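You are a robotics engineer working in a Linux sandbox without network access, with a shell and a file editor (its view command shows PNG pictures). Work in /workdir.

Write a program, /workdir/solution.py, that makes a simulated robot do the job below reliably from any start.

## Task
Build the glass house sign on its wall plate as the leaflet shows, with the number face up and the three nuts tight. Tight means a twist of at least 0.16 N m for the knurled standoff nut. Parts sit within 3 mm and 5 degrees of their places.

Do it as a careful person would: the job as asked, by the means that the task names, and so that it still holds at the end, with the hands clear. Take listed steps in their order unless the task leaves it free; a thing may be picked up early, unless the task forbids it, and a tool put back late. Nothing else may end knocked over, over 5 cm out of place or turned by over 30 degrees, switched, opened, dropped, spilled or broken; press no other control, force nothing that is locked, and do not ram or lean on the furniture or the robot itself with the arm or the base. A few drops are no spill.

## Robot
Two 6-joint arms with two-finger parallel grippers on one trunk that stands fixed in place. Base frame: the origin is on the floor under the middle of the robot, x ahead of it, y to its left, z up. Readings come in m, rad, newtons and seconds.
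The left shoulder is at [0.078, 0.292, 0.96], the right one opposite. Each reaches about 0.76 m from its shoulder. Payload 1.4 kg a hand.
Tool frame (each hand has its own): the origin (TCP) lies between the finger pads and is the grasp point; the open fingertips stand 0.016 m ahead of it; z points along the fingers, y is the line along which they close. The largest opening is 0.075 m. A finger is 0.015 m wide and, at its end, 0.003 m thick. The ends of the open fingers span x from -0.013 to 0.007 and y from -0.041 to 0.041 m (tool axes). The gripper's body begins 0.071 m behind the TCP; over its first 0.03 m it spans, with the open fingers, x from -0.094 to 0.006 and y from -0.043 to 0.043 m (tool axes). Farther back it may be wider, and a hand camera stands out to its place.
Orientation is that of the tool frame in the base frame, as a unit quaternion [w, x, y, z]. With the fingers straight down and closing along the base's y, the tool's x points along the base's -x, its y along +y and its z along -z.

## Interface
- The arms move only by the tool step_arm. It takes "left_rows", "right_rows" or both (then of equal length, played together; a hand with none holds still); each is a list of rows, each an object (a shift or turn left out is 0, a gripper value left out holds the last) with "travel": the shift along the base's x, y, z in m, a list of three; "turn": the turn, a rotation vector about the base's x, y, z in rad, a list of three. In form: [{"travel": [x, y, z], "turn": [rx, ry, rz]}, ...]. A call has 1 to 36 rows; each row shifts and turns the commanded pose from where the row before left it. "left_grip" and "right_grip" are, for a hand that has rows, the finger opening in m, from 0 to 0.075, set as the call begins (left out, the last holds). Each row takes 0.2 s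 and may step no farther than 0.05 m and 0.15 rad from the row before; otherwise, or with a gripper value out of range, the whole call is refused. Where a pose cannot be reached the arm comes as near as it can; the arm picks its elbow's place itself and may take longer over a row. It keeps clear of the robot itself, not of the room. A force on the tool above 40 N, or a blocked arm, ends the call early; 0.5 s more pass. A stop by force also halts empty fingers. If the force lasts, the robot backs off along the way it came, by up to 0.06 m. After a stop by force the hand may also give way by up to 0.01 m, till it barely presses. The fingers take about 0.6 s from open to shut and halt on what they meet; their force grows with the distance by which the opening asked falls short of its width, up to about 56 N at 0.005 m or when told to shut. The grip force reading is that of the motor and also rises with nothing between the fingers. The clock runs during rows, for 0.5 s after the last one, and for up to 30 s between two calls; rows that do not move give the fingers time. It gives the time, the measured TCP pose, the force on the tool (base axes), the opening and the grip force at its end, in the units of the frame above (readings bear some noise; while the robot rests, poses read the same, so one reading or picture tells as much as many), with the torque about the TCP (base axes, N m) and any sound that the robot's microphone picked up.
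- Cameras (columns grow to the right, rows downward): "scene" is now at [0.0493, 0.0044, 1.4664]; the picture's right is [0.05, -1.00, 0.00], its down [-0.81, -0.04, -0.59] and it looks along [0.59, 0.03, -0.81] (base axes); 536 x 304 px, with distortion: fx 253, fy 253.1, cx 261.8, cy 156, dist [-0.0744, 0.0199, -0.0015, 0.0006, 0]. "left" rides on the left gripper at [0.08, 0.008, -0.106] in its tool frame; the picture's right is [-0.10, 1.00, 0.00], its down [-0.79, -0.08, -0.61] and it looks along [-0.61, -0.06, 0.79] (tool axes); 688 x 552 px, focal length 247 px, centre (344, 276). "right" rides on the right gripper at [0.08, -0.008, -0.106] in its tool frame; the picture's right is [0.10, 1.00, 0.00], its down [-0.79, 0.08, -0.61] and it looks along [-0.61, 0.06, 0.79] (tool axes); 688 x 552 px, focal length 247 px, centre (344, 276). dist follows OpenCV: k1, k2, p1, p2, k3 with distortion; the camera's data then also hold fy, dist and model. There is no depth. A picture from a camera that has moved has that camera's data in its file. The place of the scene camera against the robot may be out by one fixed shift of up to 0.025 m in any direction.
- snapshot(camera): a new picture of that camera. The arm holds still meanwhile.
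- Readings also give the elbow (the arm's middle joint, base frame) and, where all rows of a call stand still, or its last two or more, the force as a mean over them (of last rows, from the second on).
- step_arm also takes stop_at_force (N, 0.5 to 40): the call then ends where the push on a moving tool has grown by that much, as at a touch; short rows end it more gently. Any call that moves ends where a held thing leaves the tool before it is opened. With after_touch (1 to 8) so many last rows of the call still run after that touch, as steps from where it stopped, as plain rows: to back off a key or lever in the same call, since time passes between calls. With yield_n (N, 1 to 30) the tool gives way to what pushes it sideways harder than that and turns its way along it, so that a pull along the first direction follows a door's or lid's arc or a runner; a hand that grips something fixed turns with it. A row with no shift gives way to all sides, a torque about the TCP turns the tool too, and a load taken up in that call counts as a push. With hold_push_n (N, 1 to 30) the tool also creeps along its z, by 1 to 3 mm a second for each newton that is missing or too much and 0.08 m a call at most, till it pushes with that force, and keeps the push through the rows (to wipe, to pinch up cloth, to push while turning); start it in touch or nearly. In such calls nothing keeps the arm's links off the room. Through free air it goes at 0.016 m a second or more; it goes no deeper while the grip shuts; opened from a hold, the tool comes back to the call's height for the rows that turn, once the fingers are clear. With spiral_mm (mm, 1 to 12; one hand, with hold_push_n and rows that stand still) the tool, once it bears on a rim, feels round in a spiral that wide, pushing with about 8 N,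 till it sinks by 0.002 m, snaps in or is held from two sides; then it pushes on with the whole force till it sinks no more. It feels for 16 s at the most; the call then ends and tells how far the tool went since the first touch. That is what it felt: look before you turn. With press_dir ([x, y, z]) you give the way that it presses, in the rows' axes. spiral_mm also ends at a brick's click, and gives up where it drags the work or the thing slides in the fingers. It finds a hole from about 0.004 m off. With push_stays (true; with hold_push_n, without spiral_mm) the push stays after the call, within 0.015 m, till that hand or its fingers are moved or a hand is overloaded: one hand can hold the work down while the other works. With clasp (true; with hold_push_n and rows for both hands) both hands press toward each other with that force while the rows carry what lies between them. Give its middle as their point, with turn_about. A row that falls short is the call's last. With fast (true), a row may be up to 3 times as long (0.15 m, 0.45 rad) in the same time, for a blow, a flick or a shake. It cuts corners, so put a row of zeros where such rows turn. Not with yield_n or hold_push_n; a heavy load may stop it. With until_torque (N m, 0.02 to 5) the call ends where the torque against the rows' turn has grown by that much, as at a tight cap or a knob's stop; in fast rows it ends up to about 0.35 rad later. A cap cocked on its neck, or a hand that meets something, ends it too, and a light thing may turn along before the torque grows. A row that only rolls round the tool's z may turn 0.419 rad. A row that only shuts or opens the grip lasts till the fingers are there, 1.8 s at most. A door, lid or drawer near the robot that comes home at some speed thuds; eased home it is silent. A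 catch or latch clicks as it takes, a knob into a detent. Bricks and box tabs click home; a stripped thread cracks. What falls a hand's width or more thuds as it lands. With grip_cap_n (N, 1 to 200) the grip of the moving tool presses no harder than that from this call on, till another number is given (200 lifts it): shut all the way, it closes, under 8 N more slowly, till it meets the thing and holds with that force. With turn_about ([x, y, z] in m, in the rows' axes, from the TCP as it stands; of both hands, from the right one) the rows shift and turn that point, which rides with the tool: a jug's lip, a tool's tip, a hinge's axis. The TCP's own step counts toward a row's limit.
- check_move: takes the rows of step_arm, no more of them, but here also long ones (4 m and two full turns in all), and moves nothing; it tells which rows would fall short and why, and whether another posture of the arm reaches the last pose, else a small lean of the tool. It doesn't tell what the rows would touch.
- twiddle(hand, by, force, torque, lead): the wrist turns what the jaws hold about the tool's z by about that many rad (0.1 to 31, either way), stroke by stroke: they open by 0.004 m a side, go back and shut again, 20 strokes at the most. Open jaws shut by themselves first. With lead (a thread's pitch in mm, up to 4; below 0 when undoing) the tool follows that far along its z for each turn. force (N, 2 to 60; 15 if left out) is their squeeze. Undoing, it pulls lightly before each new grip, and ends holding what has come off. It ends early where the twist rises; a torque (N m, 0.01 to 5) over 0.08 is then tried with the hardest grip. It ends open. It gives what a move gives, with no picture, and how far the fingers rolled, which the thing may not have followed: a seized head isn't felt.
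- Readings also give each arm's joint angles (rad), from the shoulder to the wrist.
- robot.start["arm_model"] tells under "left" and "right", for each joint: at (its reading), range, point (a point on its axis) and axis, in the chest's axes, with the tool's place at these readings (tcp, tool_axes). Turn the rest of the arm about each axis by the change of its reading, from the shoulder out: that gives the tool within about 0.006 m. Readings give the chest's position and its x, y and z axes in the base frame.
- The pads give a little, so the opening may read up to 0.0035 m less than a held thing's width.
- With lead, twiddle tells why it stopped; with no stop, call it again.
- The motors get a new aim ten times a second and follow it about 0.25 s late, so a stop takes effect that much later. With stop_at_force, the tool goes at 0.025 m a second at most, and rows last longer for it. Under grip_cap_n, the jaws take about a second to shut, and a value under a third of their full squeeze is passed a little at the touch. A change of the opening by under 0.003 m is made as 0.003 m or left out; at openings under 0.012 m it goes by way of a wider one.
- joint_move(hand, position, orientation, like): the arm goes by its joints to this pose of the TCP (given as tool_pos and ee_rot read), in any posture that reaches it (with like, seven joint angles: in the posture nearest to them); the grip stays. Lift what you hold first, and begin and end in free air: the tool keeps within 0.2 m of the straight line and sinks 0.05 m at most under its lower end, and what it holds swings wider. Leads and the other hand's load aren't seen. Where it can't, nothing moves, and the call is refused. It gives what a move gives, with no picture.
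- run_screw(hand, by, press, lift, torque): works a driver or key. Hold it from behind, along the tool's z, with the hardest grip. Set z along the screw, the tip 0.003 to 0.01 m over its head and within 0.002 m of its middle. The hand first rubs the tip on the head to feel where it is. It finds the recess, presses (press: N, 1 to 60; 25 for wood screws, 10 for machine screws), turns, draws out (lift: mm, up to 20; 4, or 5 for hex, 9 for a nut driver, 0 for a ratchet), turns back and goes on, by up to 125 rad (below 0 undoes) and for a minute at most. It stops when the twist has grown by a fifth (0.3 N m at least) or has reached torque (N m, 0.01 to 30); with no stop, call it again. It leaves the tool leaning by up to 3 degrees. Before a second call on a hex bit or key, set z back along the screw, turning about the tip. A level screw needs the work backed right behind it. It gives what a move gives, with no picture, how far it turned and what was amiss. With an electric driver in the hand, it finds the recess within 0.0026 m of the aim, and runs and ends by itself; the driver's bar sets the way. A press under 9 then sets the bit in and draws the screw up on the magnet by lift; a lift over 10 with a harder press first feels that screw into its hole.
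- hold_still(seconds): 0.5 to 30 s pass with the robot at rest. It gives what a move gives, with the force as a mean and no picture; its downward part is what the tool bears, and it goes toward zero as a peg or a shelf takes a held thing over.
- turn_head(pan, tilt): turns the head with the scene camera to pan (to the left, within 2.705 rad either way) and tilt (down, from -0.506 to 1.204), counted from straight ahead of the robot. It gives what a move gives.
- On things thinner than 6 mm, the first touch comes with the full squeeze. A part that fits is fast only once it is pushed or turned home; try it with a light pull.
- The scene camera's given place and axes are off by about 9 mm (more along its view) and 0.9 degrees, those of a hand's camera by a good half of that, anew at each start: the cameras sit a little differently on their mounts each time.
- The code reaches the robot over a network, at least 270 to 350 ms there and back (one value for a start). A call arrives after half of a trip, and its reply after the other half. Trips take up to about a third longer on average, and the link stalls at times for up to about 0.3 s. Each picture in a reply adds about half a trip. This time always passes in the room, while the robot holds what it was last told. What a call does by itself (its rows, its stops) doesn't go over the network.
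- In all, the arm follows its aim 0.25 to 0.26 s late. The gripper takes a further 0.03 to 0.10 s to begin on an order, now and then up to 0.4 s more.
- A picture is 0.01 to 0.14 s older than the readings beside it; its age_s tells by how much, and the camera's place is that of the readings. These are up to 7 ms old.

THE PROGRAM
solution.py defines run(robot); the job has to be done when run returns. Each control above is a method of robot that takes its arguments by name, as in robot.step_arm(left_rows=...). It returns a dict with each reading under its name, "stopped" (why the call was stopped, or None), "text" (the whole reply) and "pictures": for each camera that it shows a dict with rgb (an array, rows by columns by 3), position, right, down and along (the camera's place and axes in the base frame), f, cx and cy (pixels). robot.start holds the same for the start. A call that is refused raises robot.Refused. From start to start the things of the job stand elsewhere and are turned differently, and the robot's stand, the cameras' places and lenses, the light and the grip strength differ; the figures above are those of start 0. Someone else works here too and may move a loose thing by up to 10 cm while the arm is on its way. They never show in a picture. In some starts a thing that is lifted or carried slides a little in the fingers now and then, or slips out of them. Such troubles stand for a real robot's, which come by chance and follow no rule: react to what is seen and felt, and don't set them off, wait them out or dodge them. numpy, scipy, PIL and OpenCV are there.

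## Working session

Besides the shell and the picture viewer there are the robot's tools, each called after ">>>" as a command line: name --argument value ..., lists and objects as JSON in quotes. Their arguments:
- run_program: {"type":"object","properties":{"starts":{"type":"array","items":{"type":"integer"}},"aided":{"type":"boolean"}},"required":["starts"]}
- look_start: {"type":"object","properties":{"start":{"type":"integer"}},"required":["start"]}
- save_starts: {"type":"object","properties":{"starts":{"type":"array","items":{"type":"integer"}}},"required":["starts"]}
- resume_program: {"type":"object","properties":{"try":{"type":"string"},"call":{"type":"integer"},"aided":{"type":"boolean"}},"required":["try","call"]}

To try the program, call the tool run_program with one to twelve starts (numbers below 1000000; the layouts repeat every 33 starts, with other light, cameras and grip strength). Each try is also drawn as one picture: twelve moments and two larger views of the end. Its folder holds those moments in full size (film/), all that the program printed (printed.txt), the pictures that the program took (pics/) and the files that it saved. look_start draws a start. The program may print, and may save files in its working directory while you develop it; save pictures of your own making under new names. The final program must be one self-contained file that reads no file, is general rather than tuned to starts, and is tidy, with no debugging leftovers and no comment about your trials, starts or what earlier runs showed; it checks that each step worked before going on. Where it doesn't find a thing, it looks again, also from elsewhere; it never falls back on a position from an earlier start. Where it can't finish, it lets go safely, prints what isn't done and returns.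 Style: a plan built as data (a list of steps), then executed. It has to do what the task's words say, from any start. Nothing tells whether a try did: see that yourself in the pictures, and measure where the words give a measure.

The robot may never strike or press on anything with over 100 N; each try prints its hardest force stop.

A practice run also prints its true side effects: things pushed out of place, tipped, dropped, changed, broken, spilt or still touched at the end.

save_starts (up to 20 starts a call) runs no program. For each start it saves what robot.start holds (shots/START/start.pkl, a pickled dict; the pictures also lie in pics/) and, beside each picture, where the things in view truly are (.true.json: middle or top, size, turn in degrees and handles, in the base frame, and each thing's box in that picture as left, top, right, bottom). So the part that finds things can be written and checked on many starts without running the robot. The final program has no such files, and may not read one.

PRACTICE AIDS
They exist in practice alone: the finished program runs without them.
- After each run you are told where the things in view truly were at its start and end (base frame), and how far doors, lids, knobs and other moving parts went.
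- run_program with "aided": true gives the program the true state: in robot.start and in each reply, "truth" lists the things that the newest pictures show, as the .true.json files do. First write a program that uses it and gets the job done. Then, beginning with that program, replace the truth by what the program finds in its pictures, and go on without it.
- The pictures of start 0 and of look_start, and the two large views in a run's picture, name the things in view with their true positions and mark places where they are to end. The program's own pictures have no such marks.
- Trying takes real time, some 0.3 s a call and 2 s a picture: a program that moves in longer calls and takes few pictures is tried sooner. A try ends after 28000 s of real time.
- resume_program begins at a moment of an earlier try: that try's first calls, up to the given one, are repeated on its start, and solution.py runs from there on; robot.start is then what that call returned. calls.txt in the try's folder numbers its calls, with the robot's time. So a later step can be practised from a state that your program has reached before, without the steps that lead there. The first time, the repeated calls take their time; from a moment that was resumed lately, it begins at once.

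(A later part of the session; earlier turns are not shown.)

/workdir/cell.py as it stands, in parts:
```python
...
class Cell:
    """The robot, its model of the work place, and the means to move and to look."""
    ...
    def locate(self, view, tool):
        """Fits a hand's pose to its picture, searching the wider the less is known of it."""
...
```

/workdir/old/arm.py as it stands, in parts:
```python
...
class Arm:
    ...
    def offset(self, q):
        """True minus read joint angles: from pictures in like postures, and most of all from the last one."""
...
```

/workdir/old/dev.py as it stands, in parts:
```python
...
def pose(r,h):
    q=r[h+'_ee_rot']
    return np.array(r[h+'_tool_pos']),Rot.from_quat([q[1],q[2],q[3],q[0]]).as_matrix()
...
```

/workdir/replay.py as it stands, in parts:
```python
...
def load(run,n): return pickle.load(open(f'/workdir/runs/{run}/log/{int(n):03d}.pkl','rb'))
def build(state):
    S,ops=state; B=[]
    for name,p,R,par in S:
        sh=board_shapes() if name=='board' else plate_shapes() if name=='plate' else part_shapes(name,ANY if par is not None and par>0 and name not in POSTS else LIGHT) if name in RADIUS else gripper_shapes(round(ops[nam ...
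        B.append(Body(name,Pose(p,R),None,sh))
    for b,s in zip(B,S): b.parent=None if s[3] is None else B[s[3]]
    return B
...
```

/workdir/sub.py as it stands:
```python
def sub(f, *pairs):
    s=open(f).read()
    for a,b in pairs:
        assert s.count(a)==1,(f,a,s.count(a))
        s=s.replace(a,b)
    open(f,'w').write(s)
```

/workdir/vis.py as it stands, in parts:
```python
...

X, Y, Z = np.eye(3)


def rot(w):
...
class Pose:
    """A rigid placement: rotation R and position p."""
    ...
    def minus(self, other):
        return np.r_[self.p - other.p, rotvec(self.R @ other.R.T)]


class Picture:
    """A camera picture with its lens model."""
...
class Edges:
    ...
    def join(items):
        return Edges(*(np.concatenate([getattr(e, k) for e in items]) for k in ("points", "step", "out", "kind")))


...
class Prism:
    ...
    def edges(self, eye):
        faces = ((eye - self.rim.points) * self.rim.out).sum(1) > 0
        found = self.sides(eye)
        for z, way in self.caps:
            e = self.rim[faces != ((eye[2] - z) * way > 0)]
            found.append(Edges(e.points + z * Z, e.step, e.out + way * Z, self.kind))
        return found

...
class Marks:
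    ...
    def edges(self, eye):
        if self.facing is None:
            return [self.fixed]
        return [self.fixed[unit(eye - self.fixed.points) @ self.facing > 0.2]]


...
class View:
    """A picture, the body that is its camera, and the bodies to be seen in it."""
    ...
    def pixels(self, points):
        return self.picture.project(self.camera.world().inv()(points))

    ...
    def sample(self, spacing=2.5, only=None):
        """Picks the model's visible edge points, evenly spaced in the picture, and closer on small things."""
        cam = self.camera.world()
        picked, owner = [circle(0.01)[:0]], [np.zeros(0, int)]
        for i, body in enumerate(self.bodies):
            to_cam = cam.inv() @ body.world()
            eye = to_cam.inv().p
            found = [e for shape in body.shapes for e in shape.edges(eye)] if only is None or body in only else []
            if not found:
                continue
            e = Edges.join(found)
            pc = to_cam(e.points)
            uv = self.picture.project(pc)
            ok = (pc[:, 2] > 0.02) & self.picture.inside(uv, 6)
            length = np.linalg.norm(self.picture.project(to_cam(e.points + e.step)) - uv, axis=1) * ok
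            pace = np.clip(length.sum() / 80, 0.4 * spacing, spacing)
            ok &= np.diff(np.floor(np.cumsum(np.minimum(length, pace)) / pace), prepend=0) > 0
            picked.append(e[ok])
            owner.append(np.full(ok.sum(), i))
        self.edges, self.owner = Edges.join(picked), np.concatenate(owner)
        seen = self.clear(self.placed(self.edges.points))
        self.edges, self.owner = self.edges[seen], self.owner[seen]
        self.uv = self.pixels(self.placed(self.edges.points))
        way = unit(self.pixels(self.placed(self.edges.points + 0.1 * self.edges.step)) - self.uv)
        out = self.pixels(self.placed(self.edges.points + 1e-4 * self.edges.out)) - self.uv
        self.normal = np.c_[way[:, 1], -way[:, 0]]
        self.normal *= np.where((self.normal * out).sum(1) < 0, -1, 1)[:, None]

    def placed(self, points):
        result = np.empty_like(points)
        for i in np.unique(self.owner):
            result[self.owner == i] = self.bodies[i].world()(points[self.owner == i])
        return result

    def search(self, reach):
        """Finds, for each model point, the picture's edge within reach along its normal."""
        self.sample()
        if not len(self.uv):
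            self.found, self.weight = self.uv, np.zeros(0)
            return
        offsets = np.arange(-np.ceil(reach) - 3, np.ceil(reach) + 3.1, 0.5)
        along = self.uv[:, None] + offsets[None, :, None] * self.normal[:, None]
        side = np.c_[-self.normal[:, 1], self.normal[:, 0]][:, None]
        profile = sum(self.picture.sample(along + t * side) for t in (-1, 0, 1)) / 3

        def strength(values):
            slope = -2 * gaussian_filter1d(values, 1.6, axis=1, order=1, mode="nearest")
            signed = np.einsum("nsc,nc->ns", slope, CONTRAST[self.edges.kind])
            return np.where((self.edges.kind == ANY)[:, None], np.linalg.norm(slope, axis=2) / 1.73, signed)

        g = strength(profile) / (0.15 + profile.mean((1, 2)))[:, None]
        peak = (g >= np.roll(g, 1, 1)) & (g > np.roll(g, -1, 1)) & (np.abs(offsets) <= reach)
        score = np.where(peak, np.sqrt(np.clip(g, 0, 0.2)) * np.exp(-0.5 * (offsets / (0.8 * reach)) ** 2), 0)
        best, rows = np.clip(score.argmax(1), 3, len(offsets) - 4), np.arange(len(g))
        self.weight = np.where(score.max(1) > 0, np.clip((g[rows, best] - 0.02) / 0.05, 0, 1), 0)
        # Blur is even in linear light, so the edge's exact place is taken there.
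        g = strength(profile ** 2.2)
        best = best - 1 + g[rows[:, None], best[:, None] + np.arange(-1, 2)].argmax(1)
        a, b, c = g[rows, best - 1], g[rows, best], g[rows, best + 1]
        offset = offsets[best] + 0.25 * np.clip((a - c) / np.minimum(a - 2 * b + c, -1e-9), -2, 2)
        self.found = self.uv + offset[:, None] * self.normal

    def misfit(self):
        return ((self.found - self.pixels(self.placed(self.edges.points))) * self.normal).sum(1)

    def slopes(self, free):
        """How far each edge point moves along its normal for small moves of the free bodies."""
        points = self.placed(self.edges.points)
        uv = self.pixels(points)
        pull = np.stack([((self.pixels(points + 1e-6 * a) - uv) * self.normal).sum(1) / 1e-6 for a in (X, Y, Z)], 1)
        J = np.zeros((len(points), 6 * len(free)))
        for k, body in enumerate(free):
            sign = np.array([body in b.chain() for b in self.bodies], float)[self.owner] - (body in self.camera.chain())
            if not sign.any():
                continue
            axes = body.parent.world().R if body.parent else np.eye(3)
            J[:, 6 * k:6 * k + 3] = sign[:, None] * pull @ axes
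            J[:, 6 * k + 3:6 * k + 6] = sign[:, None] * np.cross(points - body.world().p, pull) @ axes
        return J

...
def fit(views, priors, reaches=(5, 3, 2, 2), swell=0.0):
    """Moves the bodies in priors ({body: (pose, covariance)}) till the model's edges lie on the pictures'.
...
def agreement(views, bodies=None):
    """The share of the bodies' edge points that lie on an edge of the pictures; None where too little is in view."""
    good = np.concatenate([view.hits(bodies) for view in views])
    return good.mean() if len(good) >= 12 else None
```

```bash
cd /workdir && export OMP_NUM_THREADS=1; mkdir -p old/v4 && cp *.py old/v4/ && python - <<'E'
from sub import sub
sub('vis.py',
('''        self.normal *= np.where((self.normal * out).sum(1) < 0, -1, 1)[:, None]
''','''        self.normal *= np.where((self.normal * out).sum(1) < 0, -1, 1)[:, None]
        # Close to the camera a small error spans many pixels, so misfits are counted in coarser units there.
        self.grain = np.clip(NEAR / np.linalg.norm(self.placed(self.edges.points) - cam.p, axis=1), 1, 3)[:, None]
'''),
("along = self.uv[:, None] + offsets[None, :, None] * self.normal[:, None]","along = self.uv[:, None] + offsets[None, :, None] * (self.normal * self.grain)[:, None]"),
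("self.found = self.uv + offset[:, None] * self.normal\n","self.found = self.uv + offset[:, None] * self.normal * self.grain\n"),
("self.pixels(self.placed(self.edges.points))) * self.normal).sum(1)","self.pixels(self.placed(self.edges.points))) * self.normal / self.grain).sum(1)"),
("for a in (X, Y, Z)], 1)\n","for a in (X, Y, Z)], 1) / self.grain\n"),
("X, Y, Z = np.eye(3)\n","X, Y, Z = np.eye(3)\nNEAR = 0.15\n"))
E
cat > t_look.py <<'E'
import sys,re,time,vis,cell
from replay import *
from job import *
cell.note=lambda *a:None
def redo(run,n):
    e=load(run,n); B=build(e['before']); V=[]
    pri={B[k]:(Pose(p,R),cov) for k,(p,R,cov) in e['priors'].items() if k<len(B)}
    for cam,p in e['pics']:
        v=View(Picture(p),B[-2+(cam=='right')],B[:-2]); V.append(v); t=v.camera.parent; t.doubt=pri[t][1]
        Cell.locate(None,v,t)
    fit(V,pri,(4,3,2,2),swell=0.5)
    out=[]
    for v in V:
        t=v.camera.parent
        out.append('%s %s %.2f'%(t.name[0],fmt(t.pose.minus(pri[t][0])),agreement([v]) or 0))
    d=[b for b in B if b.name in POSTS and (agreement(V,[b]) is not None)]
    return e['tag']+' '+' '.join(out)+' '+' '.join('%s %.2f'%(b.name,agreement(V,[b])) for b in d)
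for run,n in [('020_start3',53),('020_start17',66),('020_start17',67),('020_start7',28),('020_start6',110),('020_start6',112),('020_start6',113),('020_start6',115),('020_start6',116),('020_start8',105),('020_start8',108),('020_start4',84),('020_start4',64),('020_start6',131)]:
    print(run[9:],n)
    for near in (0.01,0.12,0.18,0.25):
        vis.NEAR=near; print('    ',near,redo(run,n))
E
python t_look.py
```

```text
3 53
     0.01 disc hover r [3.5 3.2 -0.1 ; -0.1 -0.3 -0.0] 0.52 clear 0.27
     0.12 disc hover r [3.5 3.2 -0.1 ; -0.1 -0.3 -0.0] 0.52 clear 0.27
     0.18 disc hover r [4.0 2.7 0.2 ; 0.2 0.0 0.0] 0.50 clear 0.20
     0.25 disc hover r [4.0 2.8 0.0 ; 0.2 0.1 -0.1] 0.50 clear 0.18
17 66
     0.01 disc hover r [3.8 2.1 1.0 ; 0.3 0.2 -0.2] 0.53 clear 0.43
     0.12 disc hover r [3.8 2.1 1.0 ; 0.3 0.2 -0.2] 0.53 clear 0.43
     0.18 disc hover r [3.6 2.1 1.1 ; 0.3 0.1 -0.3] 0.52 clear 0.42
     0.25 disc hover r [3.3 2.3 1.3 ; 0.2 0.1 -0.3] 0.52 clear 0.41
17 67
     0.01 disc near r [1.6 1.0 1.0 ; 0.5 0.2 0.4] 0.43 green 1.00 clear 0.18
     0.12 disc near r [1.4 1.0 1.0 ; 0.5 0.2 0.3] 0.44 green 1.00 clear 0.18
     0.18 disc near r [0.7 1.4 1.0 ; 0.5 0.2 0.1] 0.45 green 1.00 clear 0.18
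     0.25 disc near r [0.8 1.6 1.0 ; 0.5 0.3 0.1] 0.45 green 1.00 clear 0.18
7 28
     0.01 disc hover l [0.8 -0.8 -0.1 ; -0.0 0.0 0.2] 0.47 green 0.29
     0.12 disc hover l [0.8 -0.8 -0.1 ; -0.0 0.0 0.2] 0.48 green 0.30
     0.18 disc hover l [0.8 -0.7 -0.0 ; -0.0 -0.0 0.2] 0.51 green 0.35
     0.25 disc hover l [0.7 -0.6 0.1 ; -0.0 0.0 0.2] 0.58 green 0.43
6 110
     0.01 nut l [-0.1 -0.4 -0.2 ; -0.0 -0.1 0.1] 0.53 clear 0.43
     0.12 nut l [-0.1 -0.4 -0.1 ; 0.0 -0.1 0.1] 0.58 clear 0.49
     0.18 nut l [-0.1 -0.4 -0.2 ; 0.0 -0.1 0.1] 0.63 clear 0.55
     0.25 nut l [-0.1 -0.4 -0.2 ; 0.0 -0.0 0.1] 0.67 clear 0.59
6 112
     0.01 nut l [3.6 -0.6 -0.6 ; -0.5 0.4 -6.5] 0.27 clear 0.20
     0.12 nut l [4.6 -0.3 -0.8 ; -0.8 1.0 -6.3] 0.32 clear 0.27
     0.18 nut l [-0.7 -2.3 -1.5 ; 0.6 0.5 -0.0] 0.52 clear 0.45
     0.25 nut l [-0.9 -2.3 -0.4 ; 0.2 0.0 -0.1] 0.65 clear 0.56
6 113
     0.01 nut l [-5.3 -1.5 2.3 ; -0.4 -0.9 5.8] 0.30 clear 0.25
     0.12 nut l [-4.3 -0.3 0.5 ; 0.3 -0.5 5.0] 0.55 clear 0.45
     0.18 nut l [-3.9 0.1 0.3 ; 0.4 -0.4 5.4] 0.65 clear 0.56
     0.25 nut l [-4.0 0.1 0.3 ; 0.4 -0.4 5.5] 0.68 clear 0.60
6 115
     0.01 nut l [-3.1 0.2 -0.6 ; 0.4 -0.4 4.4] 0.49 clear 0.38
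     0.12 nut l [-3.5 -0.1 -0.7 ; 0.4 -0.3 3.9] 0.54 clear 0.49
     0.18 nut l [-3.4 0.1 -0.7 ; 0.4 -0.3 4.1] 0.59 clear 0.54
     0.25 nut l [-3.4 0.1 -0.6 ; 0.3 -0.4 4.0] 0.63 clear 0.59
6 116
     0.01 nut l [0.8 2.6 -1.9 ; 0.3 0.6 3.1] 0.41 clear 0.31
     0.12 nut l [1.1 2.6 -2.0 ; 0.5 0.7 3.5] 0.52 clear 0.44
     0.18 nut l [0.8 2.4 -2.2 ; 0.4 0.8 3.0] 0.58 clear 0.48
     0.25 nut l [0.8 2.4 -2.3 ; 0.3 0.9 2.8] 0.60 clear 0.50
8 105
     0.01 aim r [0.4 -0.6 -0.0 ; 0.0 -0.0 0.1] 0.39 l [-0.0 0.1 -0.0 ; 0.0 0.0 0.0] 0.72 green 0.99 clear 0.45
     0.12 aim r [0.8 -0.1 -0.0 ; -0.1 0.1 -0.1] 0.47 l [-0.1 0.1 0.0 ; 0.0 0.0 0.0] 0.72 green 0.97 clear 0.47
     0.18 aim r [0.7 -0.2 0.0 ; -0.1 0.1 -0.1] 0.55 l [-0.1 0.1 0.0 ; 0.0 0.0 0.0] 0.72 green 0.99 clear 0.53
     0.25 aim r [0.7 -0.3 0.1 ; -0.1 0.1 -0.2] 0.60 l [-0.0 0.1 -0.0 ; 0.0 0.0 0.0] 0.73 green 1.00 clear 0.58
8 108
     0.01 fed r [0.0 -0.3 0.5 ; -0.0 0.0 -0.1] 0.42 l [-0.1 -0.0 -0.0 ; 0.0 0.0 -0.0] 0.74 green 1.00 clear 0.46
     0.12 fed r [0.2 -0.4 0.5 ; 0.1 0.0 -0.1] 0.48 l [-0.1 -0.0 -0.0 ; 0.0 0.0 -0.0] 0.74 green 1.00 clear 0.48
     0.18 fed r [0.1 -0.4 0.5 ; 0.0 0.0 -0.1] 0.55 l [-0.1 -0.0 -0.0 ; 0.0 0.0 -0.0] 0.74 green 1.00 clear 0.53
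     0.25 fed r [0.1 -0.5 0.6 ; 0.0 -0.0 -0.1] 0.58 l [-0.1 -0.1 -0.0 ; 0.0 0.0 -0.0] 0.74 green 1.00 clear 0.55
4 84
     0.01 done r [-0.2 -0.2 -0.3 ; -0.2 0.0 -0.1] 0.49 l [0.1 0.2 -0.1 ; 0.0 -0.0 0.0] 0.70 green 0.78 clear 0.54
     0.12 done r [-0.2 -0.3 -0.3 ; -0.2 0.0 -0.1] 0.51 l [0.1 0.2 -0.1 ; 0.0 -0.0 0.0] 0.71 green 0.77 clear 0.56
     0.18 done r [-0.2 -0.5 -0.3 ; -0.2 0.1 -0.1] 0.58 l [0.1 0.2 -0.1 ; 0.0 -0.0 0.0] 0.71 green 0.79 clear 0.62
     0.25 done r [-0.2 -0.5 -0.3 ; -0.2 0.1 -0.1] 0.62 l [0.1 0.2 -0.1 ; 0.0 -0.0 0.0] 0.73 green 0.91 clear 0.67
4 64
     0.01 disc near r [0.0 -0.4 0.5 ; 0.3 0.1 0.1] 0.69 green 1.00 clear 0.70
     0.12 disc near r [0.0 -0.4 0.5 ; 0.3 0.1 0.1] 0.70 green 1.00 clear 0.70
     0.18 disc near r [0.0 -0.4 0.5 ; 0.3 0.1 0.1] 0.71 green 1.00 clear 0.70
     0.25 disc near r [0.1 -0.3 0.4 ; 0.2 0.1 0.1] 0.75 green 1.00 clear 0.68
6 131
     0.01 hover r [-3.0 2.4 1.9 ; -0.1 0.0 -0.2] 0.72 green 1.00 clear 0.28
     0.12 hover r [-3.0 2.4 1.9 ; -0.1 -0.0 -0.2] 0.72 green 1.00 clear 0.28
     0.18 hover r [-4.3 2.0 1.0 ; -0.1 -0.2 -0.1] 0.75 green 1.00 clear 0.26
     0.25 hover r [-3.3 2.6 2.1 ; -0.1 0.0 -0.2] 0.74 green 1.00 clear 0.28
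```

```bash
cd /workdir && ls -la && wc -l vis.py kit.py arm.py find.py cell.py job.py && ls runs | tail -30
```

```text
total 216
drwxr-xr-x  9 agent agent  4096 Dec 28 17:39 .
drwxr-xr-x 22 root  root   4096 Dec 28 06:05 ..
drwxr-xr-x  2 agent agent  4096 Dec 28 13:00 __pycache__
-rw-r--r--  1 agent agent  9993 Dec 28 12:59 arm.py
-rw-r--r--  1 agent agent 12939 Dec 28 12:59 cell.py
-rw-r--r--  1 agent agent   236 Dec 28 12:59 dev_solution.py
-rw-r--r--  1 agent agent  4807 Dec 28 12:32 devlog.py
-rw-r--r--  1 agent agent  3502 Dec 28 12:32 find.py
-rw-r--r--  1 agent agent 40719 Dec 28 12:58 job.py
-rw-r--r--  1 agent agent  7117 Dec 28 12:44 kit.py
-rw-r--r--  1 agent agent  3682 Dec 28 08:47 m0.py
drwxr-xr-x  5 agent agent  4096 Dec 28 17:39 old
drwxr-xr-x  2 agent agent  4096 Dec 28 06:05 pics
-rw-r--r--  1 agent agent  1673 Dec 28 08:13 replay.py
drwxr-xr-x 46 agent agent  4096 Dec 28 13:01 runs
drwxr-xr-x 39 agent agent  4096 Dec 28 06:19 shots
-rw-r--r--  1 agent agent  1107 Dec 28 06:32 show.py
-rw-r--r--  1 agent agent   236 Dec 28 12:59 solution.py
drwxr-xr-x  3 agent agent  4096 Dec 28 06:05 start0
-rw-r--r--  1 agent agent   159 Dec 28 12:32 sub.py
-rw-r--r--  1 agent agent   568 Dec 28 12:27 t_bush.py
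-rw-r--r--  1 agent agent  2076 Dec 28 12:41 t_disc.py
-rw-r--r--  1 agent agent  1795 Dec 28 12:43 t_disc2.py
-rw-r--r--  1 agent agent  2264 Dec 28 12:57 t_disc3.py
-rw-r--r--  1 agent agent   745 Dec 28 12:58 t_disc4.py
-rw-r--r--  1 agent agent  1889 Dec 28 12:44 t_dry.py
-rw-r--r--  1 agent agent   829 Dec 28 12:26 t_find.py
-rw-r--r--  1 agent agent  1160 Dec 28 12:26 t_find2.py
-rw-r--r--  1 agent agent  1149 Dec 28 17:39 t_look.py
-rw-r--r--  1 agent agent   676 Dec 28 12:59 t_out.py
-rw-r--r--  1 agent agent  1789 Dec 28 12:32 t_shift.py
drwxr-xr-x  2 agent agent  4096 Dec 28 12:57 tmp
-rw-r--r--  1 agent agent 20947 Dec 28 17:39 vis.py
  462 vis.py
  138 kit.py
  194 arm.py
   71 find.py
  265 cell.py
  707 job.py
 1837 total
010_start0
011_start0
011_start1
012_start0
012_start1
013_start0
013_start1
014_start1
015_start0
015_start1
015_start3
015_start7
016_start1
017_start1
018_start1
019_start2
019_start26
019_start4
020_start0
020_start1
020_start17
020_start2
020_start26
020_start28
020_start3
020_start31
020_start4
020_start6
020_start7
020_start8
```

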